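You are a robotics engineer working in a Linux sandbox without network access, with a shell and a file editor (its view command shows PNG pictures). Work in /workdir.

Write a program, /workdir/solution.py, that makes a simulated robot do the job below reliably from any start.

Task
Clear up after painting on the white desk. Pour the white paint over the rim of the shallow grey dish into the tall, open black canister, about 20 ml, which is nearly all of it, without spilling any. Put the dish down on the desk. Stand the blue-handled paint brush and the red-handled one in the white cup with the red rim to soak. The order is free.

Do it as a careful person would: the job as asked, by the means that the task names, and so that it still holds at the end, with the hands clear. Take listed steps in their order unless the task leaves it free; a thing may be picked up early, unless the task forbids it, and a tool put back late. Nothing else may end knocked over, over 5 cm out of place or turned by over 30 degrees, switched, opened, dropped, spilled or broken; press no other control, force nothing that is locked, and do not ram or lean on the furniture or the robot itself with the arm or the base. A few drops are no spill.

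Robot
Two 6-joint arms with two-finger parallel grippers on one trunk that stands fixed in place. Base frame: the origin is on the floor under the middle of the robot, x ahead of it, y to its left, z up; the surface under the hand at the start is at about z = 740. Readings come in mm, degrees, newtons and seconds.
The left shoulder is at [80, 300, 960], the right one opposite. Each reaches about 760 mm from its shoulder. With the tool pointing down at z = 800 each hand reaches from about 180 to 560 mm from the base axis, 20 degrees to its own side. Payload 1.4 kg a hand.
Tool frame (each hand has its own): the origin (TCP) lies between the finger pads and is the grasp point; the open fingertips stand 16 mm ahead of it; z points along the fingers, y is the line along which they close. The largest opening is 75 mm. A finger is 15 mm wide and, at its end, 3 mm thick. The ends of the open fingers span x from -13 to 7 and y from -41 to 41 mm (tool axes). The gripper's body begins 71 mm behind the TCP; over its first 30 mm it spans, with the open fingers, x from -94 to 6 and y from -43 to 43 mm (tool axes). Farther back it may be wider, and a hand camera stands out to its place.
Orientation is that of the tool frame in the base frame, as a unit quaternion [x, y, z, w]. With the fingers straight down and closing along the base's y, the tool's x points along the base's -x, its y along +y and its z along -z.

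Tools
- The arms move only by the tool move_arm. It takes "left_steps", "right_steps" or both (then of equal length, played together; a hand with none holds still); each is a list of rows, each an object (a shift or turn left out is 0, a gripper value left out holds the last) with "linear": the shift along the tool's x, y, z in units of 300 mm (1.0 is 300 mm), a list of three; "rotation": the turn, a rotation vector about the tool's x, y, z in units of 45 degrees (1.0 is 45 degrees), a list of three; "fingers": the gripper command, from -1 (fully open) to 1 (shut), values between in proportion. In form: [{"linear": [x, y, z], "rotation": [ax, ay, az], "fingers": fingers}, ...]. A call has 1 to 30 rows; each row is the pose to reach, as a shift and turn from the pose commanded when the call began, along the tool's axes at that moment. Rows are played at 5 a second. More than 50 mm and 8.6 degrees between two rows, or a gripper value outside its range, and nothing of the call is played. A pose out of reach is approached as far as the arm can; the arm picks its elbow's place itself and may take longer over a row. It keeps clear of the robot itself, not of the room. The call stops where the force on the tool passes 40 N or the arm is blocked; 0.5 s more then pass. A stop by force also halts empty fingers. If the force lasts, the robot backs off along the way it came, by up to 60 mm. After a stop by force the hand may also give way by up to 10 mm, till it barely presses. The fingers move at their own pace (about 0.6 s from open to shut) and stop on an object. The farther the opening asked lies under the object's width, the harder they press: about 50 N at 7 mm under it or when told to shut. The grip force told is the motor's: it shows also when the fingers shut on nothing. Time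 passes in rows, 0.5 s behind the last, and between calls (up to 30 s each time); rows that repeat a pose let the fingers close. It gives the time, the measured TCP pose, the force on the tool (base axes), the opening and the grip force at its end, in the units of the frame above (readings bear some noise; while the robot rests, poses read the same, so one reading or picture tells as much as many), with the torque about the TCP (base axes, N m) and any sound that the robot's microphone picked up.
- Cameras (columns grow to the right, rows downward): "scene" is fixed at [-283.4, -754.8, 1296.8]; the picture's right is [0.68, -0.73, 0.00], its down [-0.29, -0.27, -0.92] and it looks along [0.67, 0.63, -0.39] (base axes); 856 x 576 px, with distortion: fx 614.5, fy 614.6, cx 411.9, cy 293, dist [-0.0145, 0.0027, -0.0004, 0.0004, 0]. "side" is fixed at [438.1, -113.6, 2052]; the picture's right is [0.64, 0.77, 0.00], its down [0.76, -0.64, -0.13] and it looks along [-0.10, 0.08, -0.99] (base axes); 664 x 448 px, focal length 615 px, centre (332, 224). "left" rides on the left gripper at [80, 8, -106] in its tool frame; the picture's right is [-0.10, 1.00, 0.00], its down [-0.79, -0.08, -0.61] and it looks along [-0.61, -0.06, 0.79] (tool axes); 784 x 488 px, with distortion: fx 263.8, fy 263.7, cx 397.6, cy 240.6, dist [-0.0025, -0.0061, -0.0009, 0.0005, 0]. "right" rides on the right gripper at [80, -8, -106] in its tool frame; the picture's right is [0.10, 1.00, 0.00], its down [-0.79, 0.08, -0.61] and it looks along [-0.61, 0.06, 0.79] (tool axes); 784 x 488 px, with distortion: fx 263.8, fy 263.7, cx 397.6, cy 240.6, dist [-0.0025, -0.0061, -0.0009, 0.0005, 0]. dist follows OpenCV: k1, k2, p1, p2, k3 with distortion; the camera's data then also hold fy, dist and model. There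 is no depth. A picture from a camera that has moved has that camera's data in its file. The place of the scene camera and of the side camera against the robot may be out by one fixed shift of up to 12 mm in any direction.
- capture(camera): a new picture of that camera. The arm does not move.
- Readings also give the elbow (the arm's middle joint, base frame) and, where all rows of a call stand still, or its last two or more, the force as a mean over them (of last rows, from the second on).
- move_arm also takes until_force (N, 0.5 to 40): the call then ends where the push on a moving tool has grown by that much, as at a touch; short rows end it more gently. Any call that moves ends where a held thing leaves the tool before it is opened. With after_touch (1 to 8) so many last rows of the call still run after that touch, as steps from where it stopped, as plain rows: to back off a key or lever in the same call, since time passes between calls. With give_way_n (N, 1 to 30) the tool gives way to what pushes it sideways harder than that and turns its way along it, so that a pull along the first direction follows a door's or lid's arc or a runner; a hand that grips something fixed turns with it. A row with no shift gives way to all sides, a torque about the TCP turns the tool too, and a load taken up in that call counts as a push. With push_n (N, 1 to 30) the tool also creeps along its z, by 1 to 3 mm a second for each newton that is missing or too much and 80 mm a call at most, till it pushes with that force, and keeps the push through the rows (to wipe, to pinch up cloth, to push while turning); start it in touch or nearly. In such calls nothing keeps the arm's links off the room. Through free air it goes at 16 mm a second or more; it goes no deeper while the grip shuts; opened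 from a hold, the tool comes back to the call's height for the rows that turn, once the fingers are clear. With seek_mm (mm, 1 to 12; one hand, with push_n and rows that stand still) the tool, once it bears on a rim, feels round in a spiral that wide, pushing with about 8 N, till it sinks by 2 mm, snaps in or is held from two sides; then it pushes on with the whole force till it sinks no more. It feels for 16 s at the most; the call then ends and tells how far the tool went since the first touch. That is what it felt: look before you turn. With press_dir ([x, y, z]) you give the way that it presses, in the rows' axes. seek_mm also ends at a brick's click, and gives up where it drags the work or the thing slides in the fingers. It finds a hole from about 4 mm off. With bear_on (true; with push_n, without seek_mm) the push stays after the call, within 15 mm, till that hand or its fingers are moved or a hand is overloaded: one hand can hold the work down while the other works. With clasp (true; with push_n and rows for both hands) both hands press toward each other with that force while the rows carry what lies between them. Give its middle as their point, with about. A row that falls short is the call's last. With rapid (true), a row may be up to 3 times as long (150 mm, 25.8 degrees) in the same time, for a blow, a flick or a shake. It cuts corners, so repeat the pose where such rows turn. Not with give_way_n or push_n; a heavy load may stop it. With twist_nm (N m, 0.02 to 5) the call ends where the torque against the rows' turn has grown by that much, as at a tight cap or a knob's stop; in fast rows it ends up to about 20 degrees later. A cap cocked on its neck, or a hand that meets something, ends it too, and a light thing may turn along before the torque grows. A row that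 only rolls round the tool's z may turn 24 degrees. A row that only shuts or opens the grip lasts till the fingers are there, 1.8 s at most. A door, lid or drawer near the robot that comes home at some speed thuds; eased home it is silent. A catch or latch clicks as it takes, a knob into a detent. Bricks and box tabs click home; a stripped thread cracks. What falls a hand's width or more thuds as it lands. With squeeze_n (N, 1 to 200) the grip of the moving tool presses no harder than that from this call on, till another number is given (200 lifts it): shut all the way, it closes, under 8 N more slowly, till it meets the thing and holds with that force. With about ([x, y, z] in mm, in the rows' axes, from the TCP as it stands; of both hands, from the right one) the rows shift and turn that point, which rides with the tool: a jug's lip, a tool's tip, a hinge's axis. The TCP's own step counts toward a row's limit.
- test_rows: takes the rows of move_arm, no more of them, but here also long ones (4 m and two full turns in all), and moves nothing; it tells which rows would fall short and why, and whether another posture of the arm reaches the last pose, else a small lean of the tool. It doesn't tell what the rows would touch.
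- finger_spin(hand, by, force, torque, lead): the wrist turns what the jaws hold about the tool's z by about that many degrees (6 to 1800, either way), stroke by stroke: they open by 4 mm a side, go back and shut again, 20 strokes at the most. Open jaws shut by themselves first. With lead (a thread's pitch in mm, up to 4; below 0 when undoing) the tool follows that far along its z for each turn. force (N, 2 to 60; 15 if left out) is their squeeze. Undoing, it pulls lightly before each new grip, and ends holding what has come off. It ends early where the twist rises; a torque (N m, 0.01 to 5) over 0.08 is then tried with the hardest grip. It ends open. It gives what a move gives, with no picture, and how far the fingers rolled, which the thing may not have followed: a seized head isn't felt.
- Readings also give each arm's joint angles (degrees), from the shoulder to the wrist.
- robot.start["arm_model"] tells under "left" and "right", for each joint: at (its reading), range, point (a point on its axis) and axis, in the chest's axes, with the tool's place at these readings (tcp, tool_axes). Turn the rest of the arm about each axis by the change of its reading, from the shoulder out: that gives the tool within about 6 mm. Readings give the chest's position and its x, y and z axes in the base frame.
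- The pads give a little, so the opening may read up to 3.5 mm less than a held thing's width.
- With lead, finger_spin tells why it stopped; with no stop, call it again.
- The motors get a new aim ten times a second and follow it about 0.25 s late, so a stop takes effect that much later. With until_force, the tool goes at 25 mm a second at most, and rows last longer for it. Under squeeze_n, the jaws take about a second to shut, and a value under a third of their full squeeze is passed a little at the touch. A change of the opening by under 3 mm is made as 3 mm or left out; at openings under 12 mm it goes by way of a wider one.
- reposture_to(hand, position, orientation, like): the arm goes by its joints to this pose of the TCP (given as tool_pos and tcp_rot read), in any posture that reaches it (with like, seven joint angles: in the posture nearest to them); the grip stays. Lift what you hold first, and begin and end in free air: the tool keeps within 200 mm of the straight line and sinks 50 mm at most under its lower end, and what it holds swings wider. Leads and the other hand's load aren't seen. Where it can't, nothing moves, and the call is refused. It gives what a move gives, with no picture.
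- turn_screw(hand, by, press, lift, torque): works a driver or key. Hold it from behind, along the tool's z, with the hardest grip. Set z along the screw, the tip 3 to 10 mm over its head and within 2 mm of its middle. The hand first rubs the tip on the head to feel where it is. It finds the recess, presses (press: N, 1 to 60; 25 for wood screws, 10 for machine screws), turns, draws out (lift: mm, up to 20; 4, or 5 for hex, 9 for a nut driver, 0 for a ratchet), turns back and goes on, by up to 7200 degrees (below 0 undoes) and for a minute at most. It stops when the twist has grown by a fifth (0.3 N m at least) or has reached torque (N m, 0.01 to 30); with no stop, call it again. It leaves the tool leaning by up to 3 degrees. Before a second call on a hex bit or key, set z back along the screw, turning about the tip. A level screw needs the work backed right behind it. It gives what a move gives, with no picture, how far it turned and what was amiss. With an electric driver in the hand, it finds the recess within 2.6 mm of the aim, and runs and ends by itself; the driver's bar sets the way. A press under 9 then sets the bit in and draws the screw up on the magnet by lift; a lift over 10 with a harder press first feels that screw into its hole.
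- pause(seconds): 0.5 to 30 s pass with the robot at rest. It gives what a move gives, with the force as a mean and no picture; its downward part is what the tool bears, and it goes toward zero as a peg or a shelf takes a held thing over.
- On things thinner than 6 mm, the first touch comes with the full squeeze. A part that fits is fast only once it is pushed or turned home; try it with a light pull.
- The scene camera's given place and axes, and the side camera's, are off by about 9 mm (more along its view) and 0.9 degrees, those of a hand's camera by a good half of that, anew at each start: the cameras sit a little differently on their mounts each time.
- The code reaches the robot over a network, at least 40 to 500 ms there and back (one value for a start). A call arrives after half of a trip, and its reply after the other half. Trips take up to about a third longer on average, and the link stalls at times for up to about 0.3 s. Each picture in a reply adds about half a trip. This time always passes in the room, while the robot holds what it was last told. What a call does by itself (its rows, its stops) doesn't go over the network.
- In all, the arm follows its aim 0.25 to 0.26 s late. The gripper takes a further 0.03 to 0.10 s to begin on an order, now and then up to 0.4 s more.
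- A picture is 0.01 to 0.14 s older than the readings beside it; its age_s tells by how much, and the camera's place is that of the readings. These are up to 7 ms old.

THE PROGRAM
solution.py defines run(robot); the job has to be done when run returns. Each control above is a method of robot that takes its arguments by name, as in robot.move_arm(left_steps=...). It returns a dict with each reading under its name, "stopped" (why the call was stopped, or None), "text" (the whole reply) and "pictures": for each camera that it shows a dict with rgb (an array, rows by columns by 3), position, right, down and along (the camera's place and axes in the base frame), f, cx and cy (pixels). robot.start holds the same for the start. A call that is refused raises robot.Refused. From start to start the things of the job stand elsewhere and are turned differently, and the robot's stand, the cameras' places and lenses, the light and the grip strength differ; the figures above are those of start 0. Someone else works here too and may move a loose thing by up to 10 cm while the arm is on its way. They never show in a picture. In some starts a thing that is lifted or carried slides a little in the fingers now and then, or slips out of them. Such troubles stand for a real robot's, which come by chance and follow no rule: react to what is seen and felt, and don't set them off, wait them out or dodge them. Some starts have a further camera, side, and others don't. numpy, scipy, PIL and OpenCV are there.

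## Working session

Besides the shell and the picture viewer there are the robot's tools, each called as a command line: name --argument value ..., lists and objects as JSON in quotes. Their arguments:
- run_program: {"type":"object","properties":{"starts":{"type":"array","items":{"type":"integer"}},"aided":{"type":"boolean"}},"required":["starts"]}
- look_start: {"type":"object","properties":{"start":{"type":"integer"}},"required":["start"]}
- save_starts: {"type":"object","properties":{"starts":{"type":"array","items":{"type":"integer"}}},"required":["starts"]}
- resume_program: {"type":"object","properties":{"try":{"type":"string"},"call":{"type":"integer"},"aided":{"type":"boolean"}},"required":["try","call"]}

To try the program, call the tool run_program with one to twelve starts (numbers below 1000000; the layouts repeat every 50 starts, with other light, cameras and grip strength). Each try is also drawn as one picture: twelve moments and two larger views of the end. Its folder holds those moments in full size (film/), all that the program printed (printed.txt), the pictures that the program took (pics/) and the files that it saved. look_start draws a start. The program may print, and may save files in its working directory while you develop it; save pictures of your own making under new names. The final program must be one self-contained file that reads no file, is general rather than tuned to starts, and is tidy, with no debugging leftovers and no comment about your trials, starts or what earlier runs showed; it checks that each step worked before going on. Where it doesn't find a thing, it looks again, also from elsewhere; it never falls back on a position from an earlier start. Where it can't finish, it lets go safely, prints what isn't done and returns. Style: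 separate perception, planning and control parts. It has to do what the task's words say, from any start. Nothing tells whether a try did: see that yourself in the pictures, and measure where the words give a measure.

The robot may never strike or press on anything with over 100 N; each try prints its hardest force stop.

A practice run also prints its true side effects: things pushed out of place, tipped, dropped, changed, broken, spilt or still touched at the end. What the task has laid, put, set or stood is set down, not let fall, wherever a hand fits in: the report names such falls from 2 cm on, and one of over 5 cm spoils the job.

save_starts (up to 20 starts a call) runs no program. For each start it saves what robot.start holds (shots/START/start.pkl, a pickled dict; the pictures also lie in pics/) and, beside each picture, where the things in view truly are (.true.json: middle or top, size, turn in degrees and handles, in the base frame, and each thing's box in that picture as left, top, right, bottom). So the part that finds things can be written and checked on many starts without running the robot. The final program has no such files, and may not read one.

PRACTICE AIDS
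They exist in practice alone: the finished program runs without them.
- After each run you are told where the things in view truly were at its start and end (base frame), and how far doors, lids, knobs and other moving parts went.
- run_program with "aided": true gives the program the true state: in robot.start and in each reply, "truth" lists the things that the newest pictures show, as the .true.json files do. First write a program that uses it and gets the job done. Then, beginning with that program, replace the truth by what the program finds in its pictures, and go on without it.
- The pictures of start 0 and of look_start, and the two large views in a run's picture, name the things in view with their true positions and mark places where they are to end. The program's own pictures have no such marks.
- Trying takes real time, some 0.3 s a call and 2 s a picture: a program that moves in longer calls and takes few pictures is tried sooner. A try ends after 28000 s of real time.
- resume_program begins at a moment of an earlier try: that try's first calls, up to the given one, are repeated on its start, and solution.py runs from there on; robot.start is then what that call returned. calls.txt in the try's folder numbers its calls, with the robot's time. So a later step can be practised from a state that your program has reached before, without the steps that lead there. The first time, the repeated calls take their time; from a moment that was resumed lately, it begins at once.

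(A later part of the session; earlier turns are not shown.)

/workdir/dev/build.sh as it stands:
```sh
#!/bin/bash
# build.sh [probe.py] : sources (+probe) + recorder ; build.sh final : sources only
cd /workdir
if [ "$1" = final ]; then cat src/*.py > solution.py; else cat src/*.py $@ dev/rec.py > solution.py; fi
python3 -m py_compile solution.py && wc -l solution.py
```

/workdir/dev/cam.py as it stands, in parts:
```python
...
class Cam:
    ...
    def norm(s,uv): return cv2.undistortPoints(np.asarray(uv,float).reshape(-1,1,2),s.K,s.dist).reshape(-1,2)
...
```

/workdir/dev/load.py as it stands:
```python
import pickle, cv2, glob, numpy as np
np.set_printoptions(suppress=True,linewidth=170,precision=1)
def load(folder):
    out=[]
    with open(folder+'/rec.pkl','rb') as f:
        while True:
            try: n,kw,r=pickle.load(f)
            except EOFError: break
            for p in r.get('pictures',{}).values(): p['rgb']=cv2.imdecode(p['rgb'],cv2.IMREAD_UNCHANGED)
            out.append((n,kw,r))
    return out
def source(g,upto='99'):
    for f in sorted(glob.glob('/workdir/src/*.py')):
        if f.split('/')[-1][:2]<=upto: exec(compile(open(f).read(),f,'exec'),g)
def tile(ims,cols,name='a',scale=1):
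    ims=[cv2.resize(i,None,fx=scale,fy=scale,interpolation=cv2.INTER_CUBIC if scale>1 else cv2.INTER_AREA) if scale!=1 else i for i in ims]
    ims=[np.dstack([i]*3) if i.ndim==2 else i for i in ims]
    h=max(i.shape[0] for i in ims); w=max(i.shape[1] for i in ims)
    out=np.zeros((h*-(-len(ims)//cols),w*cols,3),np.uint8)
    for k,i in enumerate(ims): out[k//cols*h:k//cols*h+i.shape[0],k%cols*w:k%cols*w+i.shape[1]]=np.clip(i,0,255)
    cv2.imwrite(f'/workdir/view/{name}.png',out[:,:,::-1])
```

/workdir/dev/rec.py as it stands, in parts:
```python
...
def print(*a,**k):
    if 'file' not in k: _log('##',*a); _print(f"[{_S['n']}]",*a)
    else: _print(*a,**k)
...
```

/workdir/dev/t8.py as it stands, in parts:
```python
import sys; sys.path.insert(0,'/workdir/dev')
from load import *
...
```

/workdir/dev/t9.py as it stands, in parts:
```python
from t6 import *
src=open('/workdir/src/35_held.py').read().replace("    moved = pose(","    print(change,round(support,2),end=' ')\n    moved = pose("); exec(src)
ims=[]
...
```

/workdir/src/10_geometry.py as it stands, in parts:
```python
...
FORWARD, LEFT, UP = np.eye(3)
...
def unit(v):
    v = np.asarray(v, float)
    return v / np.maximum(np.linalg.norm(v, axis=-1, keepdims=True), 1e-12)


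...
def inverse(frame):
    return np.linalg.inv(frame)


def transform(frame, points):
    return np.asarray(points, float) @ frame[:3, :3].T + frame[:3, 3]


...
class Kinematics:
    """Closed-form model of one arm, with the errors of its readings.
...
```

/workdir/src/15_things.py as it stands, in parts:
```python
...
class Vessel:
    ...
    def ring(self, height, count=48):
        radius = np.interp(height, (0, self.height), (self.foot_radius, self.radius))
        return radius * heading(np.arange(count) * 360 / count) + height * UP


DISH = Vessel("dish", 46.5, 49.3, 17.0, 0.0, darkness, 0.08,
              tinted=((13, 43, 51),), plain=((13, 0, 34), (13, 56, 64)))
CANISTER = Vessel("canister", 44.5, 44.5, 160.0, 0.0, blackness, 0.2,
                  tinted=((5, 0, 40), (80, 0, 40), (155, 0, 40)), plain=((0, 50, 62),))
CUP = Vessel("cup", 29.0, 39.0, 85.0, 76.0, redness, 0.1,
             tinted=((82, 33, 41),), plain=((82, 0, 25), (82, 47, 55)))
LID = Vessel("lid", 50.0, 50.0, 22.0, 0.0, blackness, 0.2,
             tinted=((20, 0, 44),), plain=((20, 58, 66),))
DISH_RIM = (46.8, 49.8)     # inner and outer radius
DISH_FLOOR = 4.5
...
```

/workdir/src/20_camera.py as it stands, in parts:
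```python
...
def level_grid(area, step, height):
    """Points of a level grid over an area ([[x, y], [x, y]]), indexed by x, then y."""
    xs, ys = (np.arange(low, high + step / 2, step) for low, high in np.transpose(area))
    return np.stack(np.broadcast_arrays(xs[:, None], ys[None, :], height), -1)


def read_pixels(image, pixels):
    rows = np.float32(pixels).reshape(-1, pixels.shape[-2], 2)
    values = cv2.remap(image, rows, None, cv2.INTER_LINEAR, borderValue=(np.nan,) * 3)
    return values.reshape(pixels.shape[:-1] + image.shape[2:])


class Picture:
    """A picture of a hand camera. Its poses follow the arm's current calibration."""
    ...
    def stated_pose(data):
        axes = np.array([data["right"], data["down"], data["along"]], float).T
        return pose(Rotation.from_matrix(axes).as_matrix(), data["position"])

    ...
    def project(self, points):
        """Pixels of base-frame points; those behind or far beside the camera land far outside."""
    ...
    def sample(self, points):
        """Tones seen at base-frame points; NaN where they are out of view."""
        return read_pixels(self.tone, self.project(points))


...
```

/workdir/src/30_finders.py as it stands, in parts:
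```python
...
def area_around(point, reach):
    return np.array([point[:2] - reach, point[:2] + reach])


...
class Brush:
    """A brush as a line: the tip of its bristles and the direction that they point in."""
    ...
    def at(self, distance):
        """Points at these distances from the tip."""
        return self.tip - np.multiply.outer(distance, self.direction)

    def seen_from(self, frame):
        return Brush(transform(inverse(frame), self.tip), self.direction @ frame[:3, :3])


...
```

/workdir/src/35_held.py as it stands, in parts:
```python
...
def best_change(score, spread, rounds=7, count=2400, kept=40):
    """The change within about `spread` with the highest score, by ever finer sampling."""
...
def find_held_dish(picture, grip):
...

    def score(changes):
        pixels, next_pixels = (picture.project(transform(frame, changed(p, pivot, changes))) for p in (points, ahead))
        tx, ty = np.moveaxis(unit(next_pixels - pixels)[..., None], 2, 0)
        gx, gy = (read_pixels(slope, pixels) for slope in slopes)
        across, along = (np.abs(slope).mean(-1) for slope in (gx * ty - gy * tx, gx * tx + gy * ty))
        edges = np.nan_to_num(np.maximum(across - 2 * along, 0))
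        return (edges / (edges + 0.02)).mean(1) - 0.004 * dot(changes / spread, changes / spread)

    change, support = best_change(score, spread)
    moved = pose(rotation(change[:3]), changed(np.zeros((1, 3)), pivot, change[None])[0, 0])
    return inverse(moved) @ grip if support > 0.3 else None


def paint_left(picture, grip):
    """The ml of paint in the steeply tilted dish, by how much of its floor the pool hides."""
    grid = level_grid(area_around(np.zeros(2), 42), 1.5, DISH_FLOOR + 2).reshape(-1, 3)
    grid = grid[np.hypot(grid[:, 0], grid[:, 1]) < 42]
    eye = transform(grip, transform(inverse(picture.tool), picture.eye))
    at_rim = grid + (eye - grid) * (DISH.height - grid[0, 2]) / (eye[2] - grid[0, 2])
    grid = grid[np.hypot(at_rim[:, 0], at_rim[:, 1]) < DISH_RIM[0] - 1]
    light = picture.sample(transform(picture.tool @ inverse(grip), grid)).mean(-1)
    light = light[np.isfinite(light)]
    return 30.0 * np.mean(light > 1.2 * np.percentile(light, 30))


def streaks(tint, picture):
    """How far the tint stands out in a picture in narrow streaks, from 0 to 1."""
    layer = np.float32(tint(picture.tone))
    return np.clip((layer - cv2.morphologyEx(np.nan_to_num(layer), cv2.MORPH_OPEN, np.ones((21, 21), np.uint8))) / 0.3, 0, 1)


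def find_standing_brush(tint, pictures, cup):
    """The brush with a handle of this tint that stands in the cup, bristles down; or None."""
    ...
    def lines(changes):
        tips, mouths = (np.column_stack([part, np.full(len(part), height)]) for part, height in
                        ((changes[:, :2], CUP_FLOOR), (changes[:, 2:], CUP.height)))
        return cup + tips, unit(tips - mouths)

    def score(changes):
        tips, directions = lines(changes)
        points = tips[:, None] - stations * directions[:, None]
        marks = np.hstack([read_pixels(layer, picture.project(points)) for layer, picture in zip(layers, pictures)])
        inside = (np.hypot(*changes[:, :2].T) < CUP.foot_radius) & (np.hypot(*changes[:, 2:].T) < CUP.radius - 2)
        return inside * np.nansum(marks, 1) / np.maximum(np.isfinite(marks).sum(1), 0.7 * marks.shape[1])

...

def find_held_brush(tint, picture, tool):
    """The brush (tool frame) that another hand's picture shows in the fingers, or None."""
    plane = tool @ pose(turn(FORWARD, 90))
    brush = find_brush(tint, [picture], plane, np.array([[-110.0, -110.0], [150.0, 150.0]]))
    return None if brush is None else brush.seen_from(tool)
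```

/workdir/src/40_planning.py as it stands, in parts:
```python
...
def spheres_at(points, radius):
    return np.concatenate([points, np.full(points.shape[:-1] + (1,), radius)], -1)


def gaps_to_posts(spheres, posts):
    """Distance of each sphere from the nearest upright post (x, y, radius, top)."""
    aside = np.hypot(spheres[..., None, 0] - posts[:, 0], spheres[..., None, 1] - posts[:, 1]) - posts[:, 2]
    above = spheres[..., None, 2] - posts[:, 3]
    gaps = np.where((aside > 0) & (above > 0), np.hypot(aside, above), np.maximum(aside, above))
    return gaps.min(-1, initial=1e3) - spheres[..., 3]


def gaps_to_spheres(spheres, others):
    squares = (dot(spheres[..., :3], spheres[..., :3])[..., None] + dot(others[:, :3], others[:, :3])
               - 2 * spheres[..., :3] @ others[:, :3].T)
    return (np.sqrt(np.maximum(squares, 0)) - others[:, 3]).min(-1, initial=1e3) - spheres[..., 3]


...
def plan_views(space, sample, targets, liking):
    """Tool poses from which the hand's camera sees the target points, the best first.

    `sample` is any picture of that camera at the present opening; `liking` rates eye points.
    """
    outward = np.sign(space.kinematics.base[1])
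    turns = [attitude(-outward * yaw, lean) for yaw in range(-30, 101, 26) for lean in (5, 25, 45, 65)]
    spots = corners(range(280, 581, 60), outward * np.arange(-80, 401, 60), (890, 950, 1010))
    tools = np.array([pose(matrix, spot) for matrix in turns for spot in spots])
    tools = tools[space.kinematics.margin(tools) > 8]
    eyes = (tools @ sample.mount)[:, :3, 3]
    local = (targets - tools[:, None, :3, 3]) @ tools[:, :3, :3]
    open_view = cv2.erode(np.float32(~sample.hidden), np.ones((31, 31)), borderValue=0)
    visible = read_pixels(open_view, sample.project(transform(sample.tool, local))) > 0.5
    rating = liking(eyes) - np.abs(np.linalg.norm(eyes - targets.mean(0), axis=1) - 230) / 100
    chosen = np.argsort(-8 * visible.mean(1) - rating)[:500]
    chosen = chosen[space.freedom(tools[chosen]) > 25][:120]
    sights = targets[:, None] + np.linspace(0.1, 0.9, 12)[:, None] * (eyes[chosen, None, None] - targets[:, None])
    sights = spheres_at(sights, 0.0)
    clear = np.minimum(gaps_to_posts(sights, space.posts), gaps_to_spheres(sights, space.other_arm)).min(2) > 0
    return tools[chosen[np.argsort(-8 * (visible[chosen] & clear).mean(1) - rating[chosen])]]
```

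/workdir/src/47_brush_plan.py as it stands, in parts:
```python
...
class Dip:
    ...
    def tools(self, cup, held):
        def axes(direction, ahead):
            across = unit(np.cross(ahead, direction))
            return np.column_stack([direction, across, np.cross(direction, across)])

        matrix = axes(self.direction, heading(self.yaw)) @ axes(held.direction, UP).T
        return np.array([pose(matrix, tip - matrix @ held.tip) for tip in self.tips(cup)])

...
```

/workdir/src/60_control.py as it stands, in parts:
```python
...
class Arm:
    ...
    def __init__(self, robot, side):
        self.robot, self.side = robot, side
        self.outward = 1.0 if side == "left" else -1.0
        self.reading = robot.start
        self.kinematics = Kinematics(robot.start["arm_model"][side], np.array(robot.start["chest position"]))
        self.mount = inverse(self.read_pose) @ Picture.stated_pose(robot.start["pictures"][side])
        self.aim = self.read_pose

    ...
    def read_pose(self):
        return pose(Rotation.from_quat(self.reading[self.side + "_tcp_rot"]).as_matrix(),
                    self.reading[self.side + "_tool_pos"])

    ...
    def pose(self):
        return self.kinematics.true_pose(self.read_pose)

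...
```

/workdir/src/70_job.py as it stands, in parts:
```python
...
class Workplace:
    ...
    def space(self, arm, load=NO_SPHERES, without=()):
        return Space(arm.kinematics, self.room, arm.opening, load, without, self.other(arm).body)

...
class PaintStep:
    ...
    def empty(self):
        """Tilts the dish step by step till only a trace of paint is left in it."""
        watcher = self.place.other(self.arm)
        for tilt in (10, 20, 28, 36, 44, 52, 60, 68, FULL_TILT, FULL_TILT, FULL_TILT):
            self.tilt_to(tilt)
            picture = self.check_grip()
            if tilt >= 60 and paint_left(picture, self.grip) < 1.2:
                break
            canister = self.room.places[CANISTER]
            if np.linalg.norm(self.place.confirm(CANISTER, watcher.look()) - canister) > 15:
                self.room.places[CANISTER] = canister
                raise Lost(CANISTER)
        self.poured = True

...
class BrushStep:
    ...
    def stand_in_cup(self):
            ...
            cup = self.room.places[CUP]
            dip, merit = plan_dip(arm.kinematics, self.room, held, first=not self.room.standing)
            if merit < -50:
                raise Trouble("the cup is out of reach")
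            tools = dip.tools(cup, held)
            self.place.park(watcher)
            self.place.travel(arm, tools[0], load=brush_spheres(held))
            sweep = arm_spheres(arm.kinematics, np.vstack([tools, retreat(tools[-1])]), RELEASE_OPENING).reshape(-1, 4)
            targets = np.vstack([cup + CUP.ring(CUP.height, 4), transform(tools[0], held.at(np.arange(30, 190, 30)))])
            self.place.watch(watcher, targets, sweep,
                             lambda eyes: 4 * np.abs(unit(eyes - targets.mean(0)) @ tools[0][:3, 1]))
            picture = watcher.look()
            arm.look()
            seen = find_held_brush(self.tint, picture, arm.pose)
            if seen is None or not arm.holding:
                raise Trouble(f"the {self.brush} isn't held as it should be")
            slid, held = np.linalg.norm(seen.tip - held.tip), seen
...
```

run_program --starts '[7]'

```text
start 7: the program ran to its end; ended at 310 s after 174 calls; force stops 0; side effects: none; picture: runs/009_start7/film.png
truly, at the start (base frame, mm): mixing dish middle [382.0, -102.0, 748.0], turned 15.0 degrees; canister middle [509.0, 188.0, 820.0], turned -97.0 degrees; white hobby desk top [460.0, -50.0, 740.0], turned -180.0 degrees; paint brush middle [401.0, -269.0, 743.0], turned 180.0 degrees; rinsing cup middle [527.0, -2.0, 783.0], turned 65.0 degrees; paint brush middle [481.0, -289.0, 743.0], turned -180.0 degrees; paper sheet middle [400.0, 408.0, 862.0], its own corners [[581.0, 425.0, 862.0], [324.0, 573.0, 861.0], [219.0, 391.0, 859.0], [476.0, 244.0, 851.0]], 100% lying open; shoe box lid middle [454.0, 424.0, 861.0], turned to -0.0 degrees (shut 0.0, open 125.0); canister lid middle [380.0, 220.0, 751.0], turned -180.0 degrees; shoe box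 middle [454.0, 424.0, 799.0], turned -180.0 degrees; glue cap middle [606.0, -200.0, 928.0], turned -162.0 degrees; bag clip middle [537.0, -440.0, 749.0], turned 165.0 degrees; glue bottle middle [606.0, -200.0, 826.0], turned -162.0 degrees; bag clip jaw middle [535.0, -452.0, 749.0], turned to -0.0 degrees (shut 0.0, open 32.0); paper note middle [614.0, -387.0, 741.0], its own corners [[657.0, -342.0, 740.0], [558.0, -359.0, 740.0], [571.0, -433.0, 740.0], [670.0, -415.0, 740.0]], 100% lying open; soda bottle middle [495.0, -565.0, 852.0], turned -165.0 degrees
truly, at the end (base frame, mm): mixing dish middle [379.0, -107.0, 748.0], turned 16.0 degrees; canister middle [509.0, 188.0, 820.0], turned -96.0 degrees; white hobby desk top [460.0, -50.0, 740.0], turned -180.0 degrees; paint brush middle [550.0, 7.0, 817.0], turned -132.0 degrees; rinsing cup middle [527.0, -2.0, 783.0], turned 65.0 degrees; paint brush middle [538.0, 23.0, 820.0], turned 135.0 degrees; paper sheet middle [400.0, 408.0, 862.0], its own corners [[581.0, 425.0, 862.0], [324.0, 573.0, 861.0], [219.0, 391.0, 859.0], [476.0, 244.0, 851.0]], 100% lying open; shoe box lid middle [454.0, 424.0, 861.0], turned to -0.0 degrees (shut 0.0, open 125.0); lid middle [495.0, -565.0, 959.0], turned -165.0 degrees; shoe box middle [454.0, 424.0, 799.0], turned -180.0 degrees; canister lid middle [380.0, 220.0, 751.0], turned -180.0 degrees; glue cap middle [606.0, -200.0, 928.0], turned -162.0 degrees; soda bottle middle [495.0, -565.0, 852.0], turned -165.0 degrees; bag clip middle [537.0, -440.0, 749.0], turned 165.0 degrees; bag clip jaw middle [535.0, -452.0, 749.0], turned to -0.0 degrees (shut 0.0, open 32.0); glue bottle middle [606.0, -200.0, 826.0], turned -162.0 degrees
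truly, parts that move: shoe box lid turns from 0 (shut) to 125 (open) degrees: -0 at the start, -0 to -0 on the way, -0 at the end; bag clip jaw turns from 0 (shut) to 32 (open) degrees: -0 at the start, -0 to -0 on the way, -0 at the end; printer nozzle heat knob turns from 0 (shut) to 280 (open) degrees: 0 at the start, 0 to 0 on the way, 0 at the end
calls 174 t 310.4 cpu 27
```

```bash
cd /workdir && cut -c1-220 runs/009_start7/log.txt | grep -v 'find_held_dish\|find_vessel canister'
```

```text
[36 57s] calibrate -> 3009 (2.2s)
[36 57s] find_clutter a(1747, 3) -> a(54, 4) 
[36 57s] find_vessel dish [P4,P6,P8,P10] -> [ 383.6 -103.3  740. ] (1.1s)
[36 57s] find_vessel cup [P4,P6,P8,P10] -> [530.9  -2.1 740. ] 
[36 57s] find_vessel lid [P4,P6,P8,P10] -> [381.4 222.7 740. ] 
[36 57s] find_brush blueness [P4,P6,P8,P10] -> B([ 404.1 -362.   743.7] [   1. -100.   -0.]) 
[36 57s] find_brush redness [P4,P6,P8,P10] -> B([ 485.2 -380.9  743.7] [   2. -100.   -0.]) 
[36 57s] plan_dish_pick -> [47.50,T([-2.9 48.3 24. ] [ -2. 150.  -7.]),T([ 383.6 -103.3  740. ] [  0.   0. -51.])] 
[36 57s] plan_dish_pick -> [17.95,T([ -5.7 -48.2  22.9] [  2. 135.   6.]),T([ 383.6 -103.3  740. ] [ 0.  0. 31.])] 
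[37 68s] fingers left 20.0 -> 20.4 0.1 at [ 349.4  339.9 1019.8] lead [ 0.4  0.7 -0.4]
[39 71s] find_vessel lid [P39] -> None 
[41 75s] find_vessel lid [P41] -> None 
[41 75s] calibrate -> 3113 
[41 75s] find_vessel dish [P41] -> [ 385.2 -105.7  740. ] 
[44 79s] find_vessel dish [P44] -> [ 384.4 -106.4  740. ] 
[46 83s] fingers left 0 -> 3.6 51.3 at [420.1 -72.7 761.7] lead [-2.1  0.1 -5.5]
[78 134s] paint_left P78 T([-4.  48.7 20.8] [ -3. 150. -10.]) -> 1.77 
[81 137s] paint_left P81 T([-3.  48.8 20.6] [ -1. 150. -11.]) -> 1.64 
[84 140s] paint_left P84 T([-4.  48.6 20.9] [ -2. 150. -10.]) -> 1.80 
[87 143s] paint_left P87 T([-4.1 48.6 20.5] [ -3. 150. -11.]) -> 1.39 
[90 145s] paint_left P90 T([-4.4 48.7 20.7] [ -3. 150. -10.]) -> 2.07 
[97 168s] find_vessel lid [P97] -> None 
[103 180s] fingers left 20.0 -> 20.4 0.0 at [419.6 -72.8 757.6] lead [-0.7  2.4 -7.3]
[105 182s] find_vessel dish [P105] -> [ 384.2 -109.3  740. ] 
[105 182s] plan_brush_pick -> [T([ 401.7 -233.2  755.1] [  78. -142.   37.]),-1.66] 
[105 182s] plan_brush_pick -> [T([ 402.4 -234.2  755.5] [ 114. -113.   25.]),13.97] 
[107 190s] fingers left 75.0 -> 75.0 0.1 at [ 351.9  337.9 1019. ] lead [-1.9  2.1  0.9]
[108 192s] fingers right 26.0 -> 26.1 0.0 at [ 349.4 -338.9 1018.3] lead [ 0.6 -1.1  1.6]
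[112 199s] find_vessel dish [P112] -> None 
[112 199s] find_vessel cup [P112] -> None 
[112 199s] find_vessel lid [P112] -> None 
[112 199s] calibrate -> 3136 
[112 199s] find_brush blueness [P112] -> B([ 407.6 -357.   743.7] [   1. -100.   -0.]) 
[120 211s] fingers right 0 -> 5.0 50.7 at [ 404.7 -230.7  755.6] lead [  1.6   1.3 -11.6]
[122 213s] plan_dip -> [Dip(tilt=20, towards=np.float64(32.323664479942096), aside=0, yaw=np.float64(32.3236644799,38.00] 
[126 226s] find_brush blueness [P125] -> B([542.9   2.5 854.5] [-29. -19. -94.]) 
[126 226s] find_held_brush blueness P125 -> B([107.2  -0.   67.6] [91.  0. 41.]) 
[126 226s] find_vessel cup [P125] -> [534.9  -1.9 740. ] 
[136 239s] fingers right 44.0 -> 43.9 0.1 at [548.4   7.7 874.9] lead [-0.3 -1.7 -8.4]
[139 242s] find_vessel cup [P139] -> [535.4  -1.6 740. ] 
[139 242s] find_standing_brush blueness [P138,P139] -> B([554.1  10.8 746. ] [ 49.  34. -80.]) 
[139 242s] plan_brush_pick -> [T([ 479.2 -252.5  754.8] [ 104. -132.   47.]),-131.61] 
[139 242s] plan_brush_pick -> [T([ 482.5 -253.1  755.5] [ 115. -112.   25.]),14.00] 
[141 250s] fingers right 26.0 -> 25.9 0.1 at [487.  -31.2 950.8] lead [0.4 0.  8.5]
[143 256s] find_vessel dish [P143] -> None 
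[143 256s] find_vessel cup [P143] -> None 
[143 256s] find_vessel lid [P143] -> None 
[145 258s] find_vessel dish [P145] -> None 
[145 258s] find_vessel cup [P145] -> None 
[145 258s] find_vessel lid [P145] -> None 
[145 258s] calibrate -> 3181 
[145 258s] find_brush redness [P145] -> B([ 487.2 -378.9  743.7] [   1. -100.   -0.]) 
[153 270s] fingers right 0 -> 5.2 51.1 at [ 487.  -252.3  755.4] lead [ -1.1  -0.7 -10.4]
[155 272s] plan_dip -> [Dip(tilt=14, towards=np.float64(62.12106281209214), aside=8, yaw=np.float64(32.12106281209,27.21] 
[160 286s] find_brush redness [P159] -> B([533.3   4.7 856.7] [-11. -22. -97.]) 
[160 286s] find_held_brush redness P159 -> B([104.7   0.   64.2] [91.  0. 42.]) 
[160 286s] find_vessel cup [P159] -> [535.   -5.8 740. ] 
[168 296s] fingers right 44.0 -> 44.1 0.0 at [528.5  13.  869.7] lead [-1.  -1.9 -7.8]
[171 299s] find_vessel cup [P171] -> [535.1  -5.5 740. ] 
[171 299s] find_standing_brush redness [P170,P171] -> B([522.4 -17.5 746. ] [-23. -47. -85.]) 
[174 310s] fingers right 75.0 -> 75.0 0.2 at [ 349.4 -339.5 1016.9] lead [ 0.6 -0.5  3.2]
```

View /workdir/runs/009_start7/film.png

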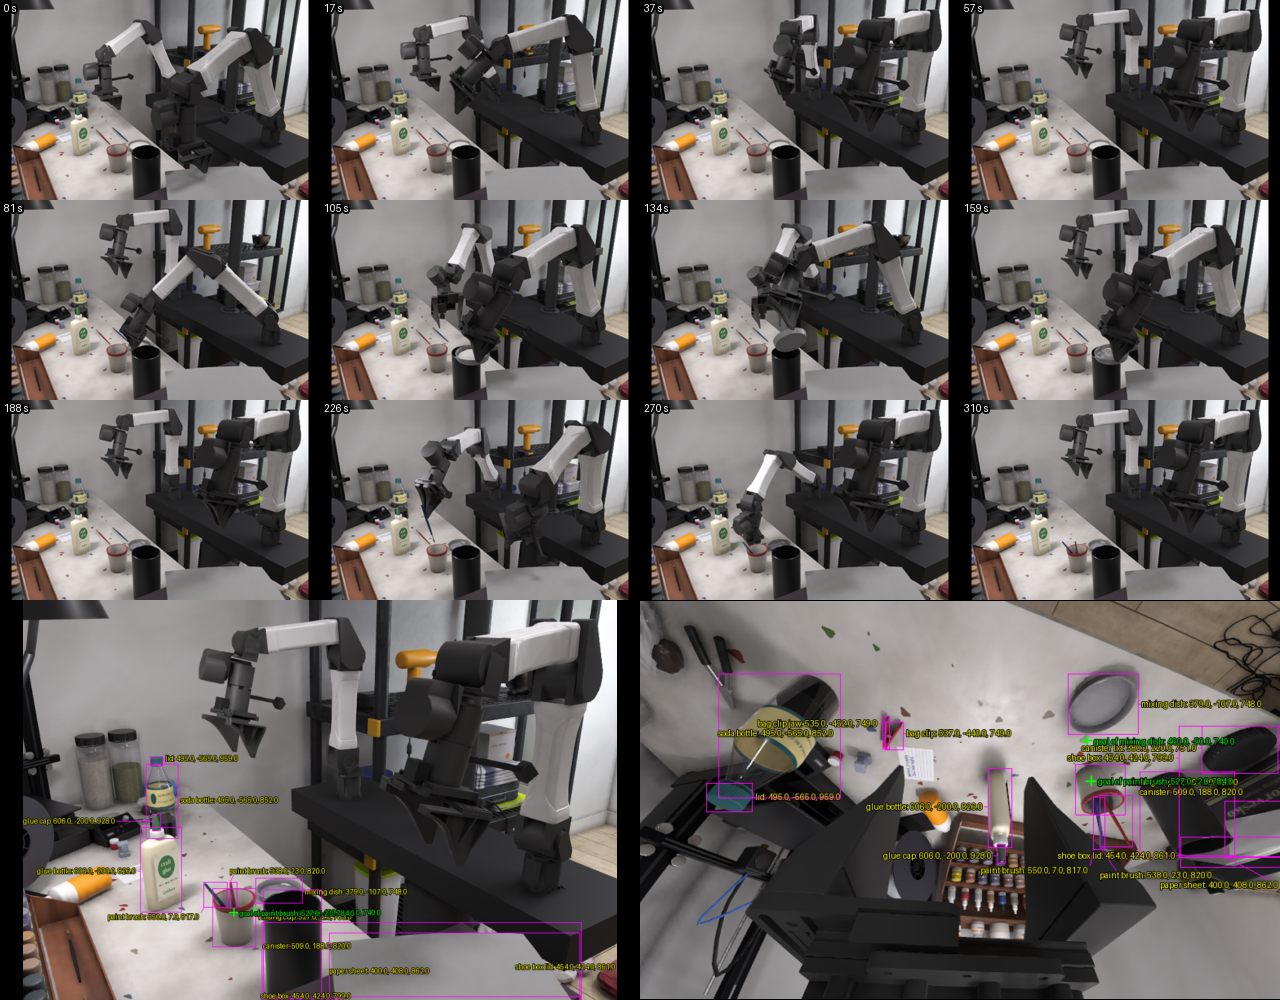

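```bash
cd /workdir && cat > dev/ev.py <<'EOF'
import sys,time,copy; sys.path.insert(0,'/workdir/dev')
from load import *; source(globals(),'59')
class Run:
    def __init__(s,pat):
        s.f=sorted(glob.glob(f'/workdir/runs/*{pat}'))[-1]; s.L=load(s.f); s.ev=[]
        with open(s.f+'/ev.pkl','rb') as f:
            while True:
                try: s.ev.append(pickle.load(f))
                except EOFError: break
        st=s.L[0][2]; s.K={};s.M={}
        for h in('left','right'):
            s.K[h]=Kinematics(st['arm_model'][h],np.array(st['chest position']))
            s.M[h]=inverse(pose(Rotation.from_quat(st[h+'_tcp_rot']).as_matrix(),st[h+'_tool_pos']))@Picture.stated_pose(st['pictures'][h])
        s.looks={e[1]:e[2] for e in s.ev if e[0]=='look'}
    def val(s,v):
        if isinstance(v,tuple):
            if v[0]=='P':
                k=copy.copy(s.K[v[2]]); k.errors=v[4]; p=Picture(s.L[v[1]][2]['pictures'][v[2]],k,s.M[v[2]],v[3]); p.n=v[1]; p.side=v[2]; return p
            if v[0]=='V': return {x.name:x for x in(DISH,CUP,CANISTER,LID)}[v[1]]
            if v[0]=='B': return Brush(v[1],v[2])
            if v[0]=='F': return globals().get(v[1])
        return [s.val(x) for x in v] if isinstance(v,list) else v
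    def pic(s,n): return s.val(s.looks[n])
    def calls(s,name): return [(e[1],s.val(e[2]),s.val(e[3])) for e in s.ev if e[0]==name]
def bright(im): return (255*(im/np.percentile(im,98)).clip(0,1)).astype(np.uint8)
def crop(p,centre,R=110,k=2.,marks=(),up=True):
    u=p.project(centre); d=p.project(np.array(centre)+5*UP)-u; a=np.degrees(np.arctan2(d[0],-d[1])) if up else 0
    A=cv2.getRotationMatrix2D(tuple(map(float,u)),a,k); A[:,2]+=R*k-u
    im=cv2.warpAffine(bright(p.rgb),A,(int(2*R*k),)*2,flags=cv2.INTER_CUBIC)
    for pts,col in marks:
        for q in p.project(pts)@A[:,:2].T+A[:,2]: cv2.circle(im,tuple(q.round().astype(int).tolist()),1,col,-1)
    cv2.putText(im,f'{p.side[0]}{p.n}',(3,14),0,.5,(255,255,0),1); return im
def line(b,a=0): return b.at(np.arange(a,179,8.))
EOF
cat > dev/t10.py <<'EOF'
from ev import *
r=Run('009_start7'); print(list(r.looks)); ims=[]
S=r.calls('find_standing_brush'); H=r.calls('find_held_brush'); cup=S[0][1][2]
for (n,a,b),(m,c,d) in zip(H,S):
    B=b.seen_from(inverse(a[2]))
    for p in (a[1],r.pic(n)): ims.append(crop(p,cup+150*UP,150,1.3,[(line(B),(0,255,0)),(cup+CUP.ring(85,24),(0,255,255))]))
    for p in c[1]: ims.append(crop(p,cup+100*UP,150,1.3,[(line(d),(0,255,0)),(cup+CUP.ring(85,24),(0,255,255))]))
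tile(ims,4)
EOF
rm -f view/*.png; cd dev; python3 t10.py
```

```text
[4, 6, 8, 10, 12, 14, 16, 18, 21, 23, 25, 27, 29, 31, 33, 35, 39, 41, 44, 48, 51, 53, 56, 57, 60, 61, 64, 65, 69, 70, 72, 73, 75, 76, 78, 79, 81, 82, 84, 85, 87, 88, 90, 91, 97, 99, 105, 110, 112, 116, 122, 125, 126, 129, 130, 135, 138, 139, 143, 145, 149, 155, 159, 160, 162, 163, 167, 170, 171]
```

View /workdir/view/a.png

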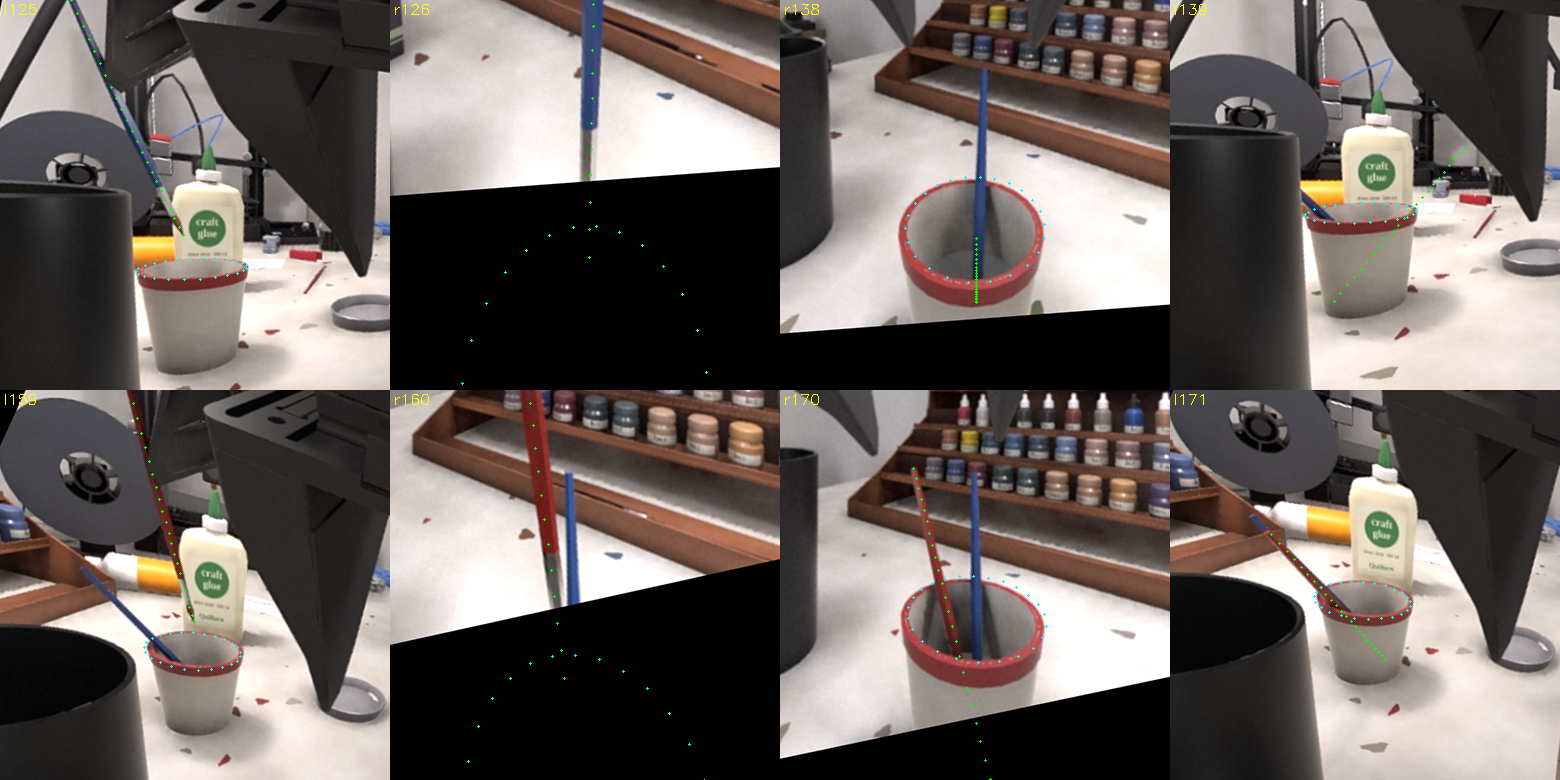

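```bash
cd /workdir && cat > dev/t11.py <<'EOF'
from ev import *
r=Run(sys.argv[1]); ims=[]
D=r.calls('find_held_dish')
for n,a,g in D[-11:-1]:
    p=a[0]; F=p.tool@inverse(g if g is not None else a[1]); ims.append(crop(p,transform(F,8*UP),100,1.55))
W=[n for n in r.looks if r.looks[n][2]=='right' and D[2][0]<n<D[-1][0]]
for n in W[2:7]:
    p=r.pic(n); c=[x for x in r.calls('find_vessel') if x[0]==n][0][2]; ims.append(crop(p,c+175*UP,100,1.55,[(c+CANISTER.ring(160,24),(0,255,0))]))
tile(ims,5)
EOF
rm -f view/*.png; cd dev; python3 t11.py 009_start7; grep 'find_held_dish\|find_vessel canister' ../runs/009_start7/log.txt | sed 's/T(.*->/->/' | cut -c1-110 | awk 'NR%3==1'
```

```text
[36 57s] find_vessel canister [P4,P6,P8,P10] -> [511.3 189.6 740. ] (1.6s)
[51 99s] find_held_dish P51 -> T([-4.2 49.1 21.1] [ -2. 150.  -9.]) 
[57 109s] find_vessel canister [P57] -> [513.5 186.7 740. ] 
[64 119s] find_held_dish P64 -> T([-5.1 48.9 20.6] [ -5. 150. -10.]) 
[70 124s] find_vessel canister [P70] -> [513.8 186.5 740. ] 
[75 131s] find_held_dish P75 -> T([-4.2 49.  21.1] [ -2. 150. -10.]) 
[79 134s] find_vessel canister [P79] -> [514.  186.5 740. ] 
[84 140s] find_held_dish P84 -> T([-4.  48.6 20.9] [ -2. 150. -10.]) 
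[88 143s] find_vessel canister [P88] -> [513.9 186.7 740. ] 
[97 168s] find_vessel canister [P97] -> None 
[143 256s] find_vessel canister [P143] -> None 
```

View /workdir/view/a.png

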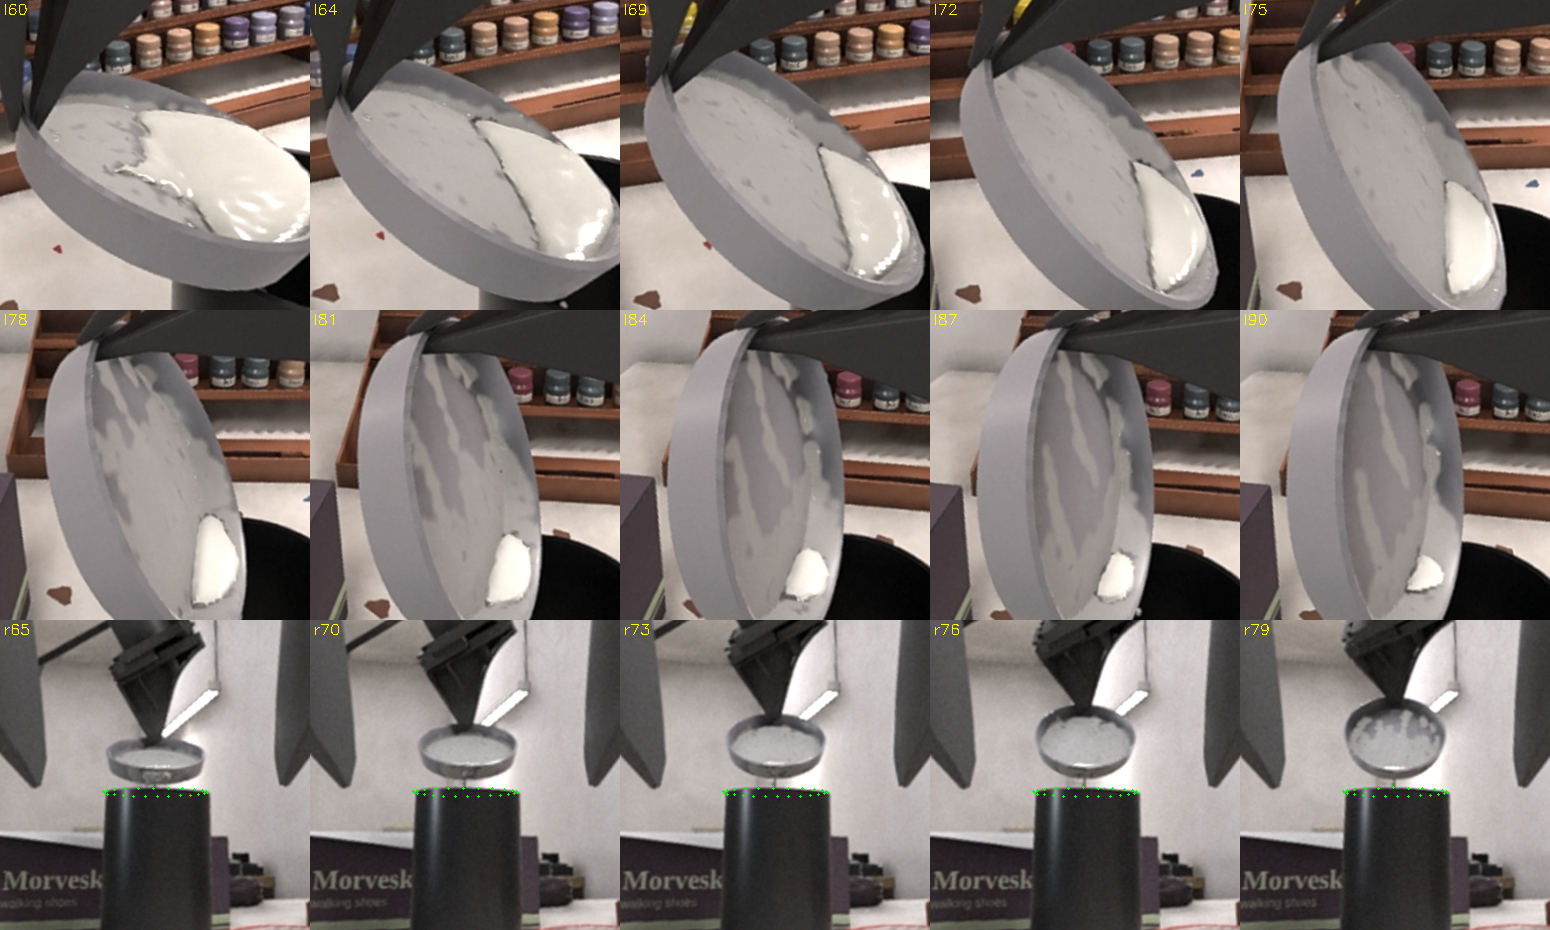

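```bash
cd /workdir && sed -n 44,52p runs/009_start7/calls.txt | cut -c1-150; cp solution.py dev/last_full.py; cat > solution.py <<'EOF'
import numpy as np
def run(robot):
    up=np.array([-.5,0,-.866]); ax=np.array([-.866,0,.5])
    robot.move_arm(left_steps=[{"linear":(up*k*10/300).tolist()} for k in range(1,12)])
    robot.move_arm(left_steps=[{"rotation":(ax*k*3/45).tolist()} for k in range(1,31)])
    robot.pause(seconds=10)
EOF
```

```text
44 79.3 s capture
45 81.2 s move_arm
46 82.7 s move_arm
47 85.4 s move_arm
48 85.6 s capture
49 92.7 s move_arm
50 99.2 s move_arm
51 99.3 s capture
52 105.2 s move_arm
```

resume_program --try "009_start7" --call 48

```text
start 7: the program ran to its end; ended at 106 s after 3 calls; force stops 0; side effects: grey dish tipped; spilled 23 ml or g; spilled 23 ml, and the words allow no drop; grey dish is still touched; something was spilt; picture: runs/010_start7/film.png
truly, at the start (base frame, mm): mixing dish middle [382.0, -102.0, 748.0], turned 15.0 degrees; canister middle [509.0, 188.0, 820.0], turned -97.0 degrees; white hobby desk top [460.0, -50.0, 740.0], turned -180.0 degrees; paint brush middle [401.0, -269.0, 743.0], turned 180.0 degrees; rinsing cup middle [527.0, -2.0, 783.0], turned 65.0 degrees; paint brush middle [481.0, -289.0, 743.0], turned -180.0 degrees; paper sheet middle [400.0, 408.0, 862.0], its own corners [[581.0, 425.0, 862.0], [324.0, 573.0, 861.0], [219.0, 391.0, 859.0], [476.0, 244.0, 851.0]], 100% lying open; shoe box lid middle [454.0, 424.0, 861.0], turned to -0.0 degrees (shut 0.0, open 125.0); canister lid middle [380.0, 220.0, 751.0], turned -180.0 degrees; shoe box middle [454.0, 424.0, 799.0], turned -180.0 degrees; glue cap middle [606.0, -200.0, 928.0], turned -162.0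 degrees; bag clip middle [537.0, -440.0, 749.0], turned 165.0 degrees; glue bottle middle [606.0, -200.0, 826.0], turned -162.0 degrees; bag clip jaw middle [535.0, -452.0, 749.0], turned to -0.0 degrees (shut 0.0, open 32.0); paper note middle [614.0, -387.0, 741.0], its own corners [[657.0, -342.0, 740.0], [558.0, -359.0, 740.0], [571.0, -433.0, 740.0], [670.0, -415.0, 740.0]], 100% lying open; soda bottle middle [495.0, -565.0, 852.0], turned -165.0 degrees
truly, at the end (base frame, mm): mixing dish middle [440.0, -55.0, 867.0], turned -54.0 degrees; canister middle [509.0, 188.0, 820.0], turned -97.0 degrees; white hobby desk top [460.0, -50.0, 740.0], turned -180.0 degrees; paint brush middle [401.0, -269.0, 743.0], turned 180.0 degrees; rinsing cup middle [527.0, -2.0, 783.0], turned 65.0 degrees; paint brush middle [481.0, -289.0, 743.0], turned -180.0 degrees; glue cap middle [606.0, -200.0, 928.0], turned -162.0 degrees; glue bottle middle [606.0, -200.0, 826.0], turned -162.0 degrees; lid middle [495.0, -565.0, 959.0], turned -165.0 degrees; canister lid middle [380.0, 220.0, 751.0], turned -180.0 degrees; soda bottle middle [495.0, -565.0, 852.0], turned -165.0 degrees; bag clip middle [537.0, -440.0, 749.0], turned 165.0 degrees; bag clip jaw middle [535.0, -452.0, 749.0], turned to -0.0 degrees (shut 0.0, open 32.0); paper note middle [614.0, -387.0, 741.0], its own corners [[657.0, -342.0, 740.0], [558.0, -359.0, 740.0], [571.0, -433.0, 740.0], [670.0, -415.0, 740.0]], 100% lying open; model tower middle [620.0, -500.0, 759.0], turned -180.0 degrees; paint brush middle [805.0, -101.0, 747.0], turned 179.0 degrees
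truly, parts that move: shoe box lid turns from 0 (shut) to 125 (open) degrees: -0 at the start, -0 to -0 on the way, -0 at the end; bag clip jaw turns from 0 (shut) to 32 (open) degrees: -0 at the start, -0 to -0 on the way, -0 at the end
```

```bash
cd /workdir && python3 - <<'EOF'
p='src/35_held.py'; s=open(p).read()
old=s[s.index("def paint_left("):s.index("def streaks(")]
new='''def paint_left(picture, grip):
    """The ml of paint in the steeply tilted dish, from the size of the white pool at its lip."""
    frame = picture.tool @ inverse(grip)
    axis = frame[:3, 2]
    rim = transform(frame, DISH.height * UP)
    lip = rim - DISH_RIM[0] * unit(UP - axis * axis[2])
    surface = level_grid(area_around(lip, 60), 1.0, lip[2] + 1).reshape(-1, 3)
    sights = picture.eye - surface
    at_rim = surface + sights * ((rim - surface) @ axis / (sights @ axis))[:, None]
    seen = np.linalg.norm(at_rim - rim, axis=1) < DISH_RIM[0] - 1
    light = picture.sample(surface[seen]).mean(-1)
    floor, white = np.nanpercentile(picture.sample(transform(frame, DISH.ring(DISH_FLOOR) * (0.4, 0.4, 1))), 50), np.nanmax(light)
    area = np.sum(light > max(1.15 * floor, (floor + white) / 2))
    return 0.00013 * area**1.5


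'''
s=s.replace(old,new)
old=s[s.index("    def score(changes):\n        tips"):s.index("def find_held_brush(")]
new='''    def score(changes):
        tips, directions = lines(changes)
        points = tips[:, None] - stations * directions[:, None]
        shares = []
        for layer, picture in zip(layers, pictures):
            pixels = picture.project(points)
            length = np.linalg.norm(pixels[:, -1] - pixels[:, 0], axis=1)
            shares.append(np.nan_to_num(read_pixels(layer, pixels)).mean(1) * np.minimum(length / 45, 1))
        inside = (np.hypot(*changes[:, :2].T) < CUP.foot_radius + 2) & (np.hypot(*changes[:, 2:].T) < CUP.radius)
        return inside * np.mean(shares, 0)

    change, support = best_change(score, (16.0, 16.0, 24.0, 24.0), count=6000)
    return Brush(*(part[0] for part in lines(change[None]))) if support > 0.55 else None


'''
s=s.replace(old,new)
open(p,'w').write(s)

p='src/40_planning.py'; s=open(p).read()
s=s.replace("(890, 950, 1010))","(900, 955, 1010, 1065))")
s=s.replace('''    rating = liking(eyes) - np.abs(np.linalg.norm(eyes - targets.mean(0), axis=1) - 230) / 100
''','''    sights = eyes - targets.mean(0)
    rating = liking(eyes) - np.abs(np.linalg.norm(sights, axis=1) - 240) / 100 - 6 * np.abs(unit(sights)[:, 2] - 0.55)
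''')
s=s.replace('''    sights = targets[:, None] + np.linspace(0.1, 0.9, 12)[:, None] * (eyes[chosen, None, None] - targets[:, None])
    sights = spheres_at(sights, 0.0)
    clear = np.minimum(gaps_to_posts(sights, space.posts), gaps_to_spheres(sights, space.other_arm)).min(2) > 0
''','''    rays = spheres_at(targets[:, None] + np.linspace(0.1, 0.9, 12)[:, None]
                      * (eyes[chosen, None, None] - targets[:, None]), 0.0)
    clear = np.minimum(gaps_to_posts(rays, space.posts), gaps_to_spheres(rays, space.other_arm)).min(2) > 0
''')
open(p,'w').write(s)

p='src/70_job.py'; s=open(p).read()
s=s.replace('''            targets = np.vstack([cup + CUP.ring(CUP.height, 4), transform(tools[0], held.at(np.arange(30, 190, 30)))])''',
'''            targets = np.vstack([cup + CUP.ring(CUP.height + 3, 6), cup + CUP.ring(140, 4) * (1.8, 1.8, 1),
                                 transform(tools[0], held.at(np.arange(20, 101, 20)))])''')
s=s.replace("-3 * UP","-2 * UP").replace("paint_left(picture, self.grip) < 1.2","paint_left(picture, self.grip) < 1.0")
open(p,'w').write(s)
EOF
cat > dev/t12.py <<'EOF'
from ev import *
r=Run('009_start7')
for n,a,g in r.calls('find_held_dish')[4:-1]: print(n,round(np.degrees(np.arccos((a[0].tool@inverse(g))[2,2]))),round(paint_left(a[0],g),2),end=' | ')
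for n,a,g in r.calls('find_standing_brush'): print(find_standing_brush(*a))
EOF
cd dev; python3 t12.py; ./build.sh
```

```text
64 28 0.08 | 69 36 0.05 | 72 43 0.61 | 75 51 0.7 | 78 59 0.7 | 81 67 0.55 | 84 73 0.28 | 87 74 0.34 | 90 74 0.21 | Brush(tip=array([508.4, -16.7, 746. ]), direction=array([-0.5, -0.3, -0.8]))
Brush(tip=array([519.9, -20.8, 746. ]), direction=array([-0.2, -0.5, -0.8]))
1700 solution.py
```

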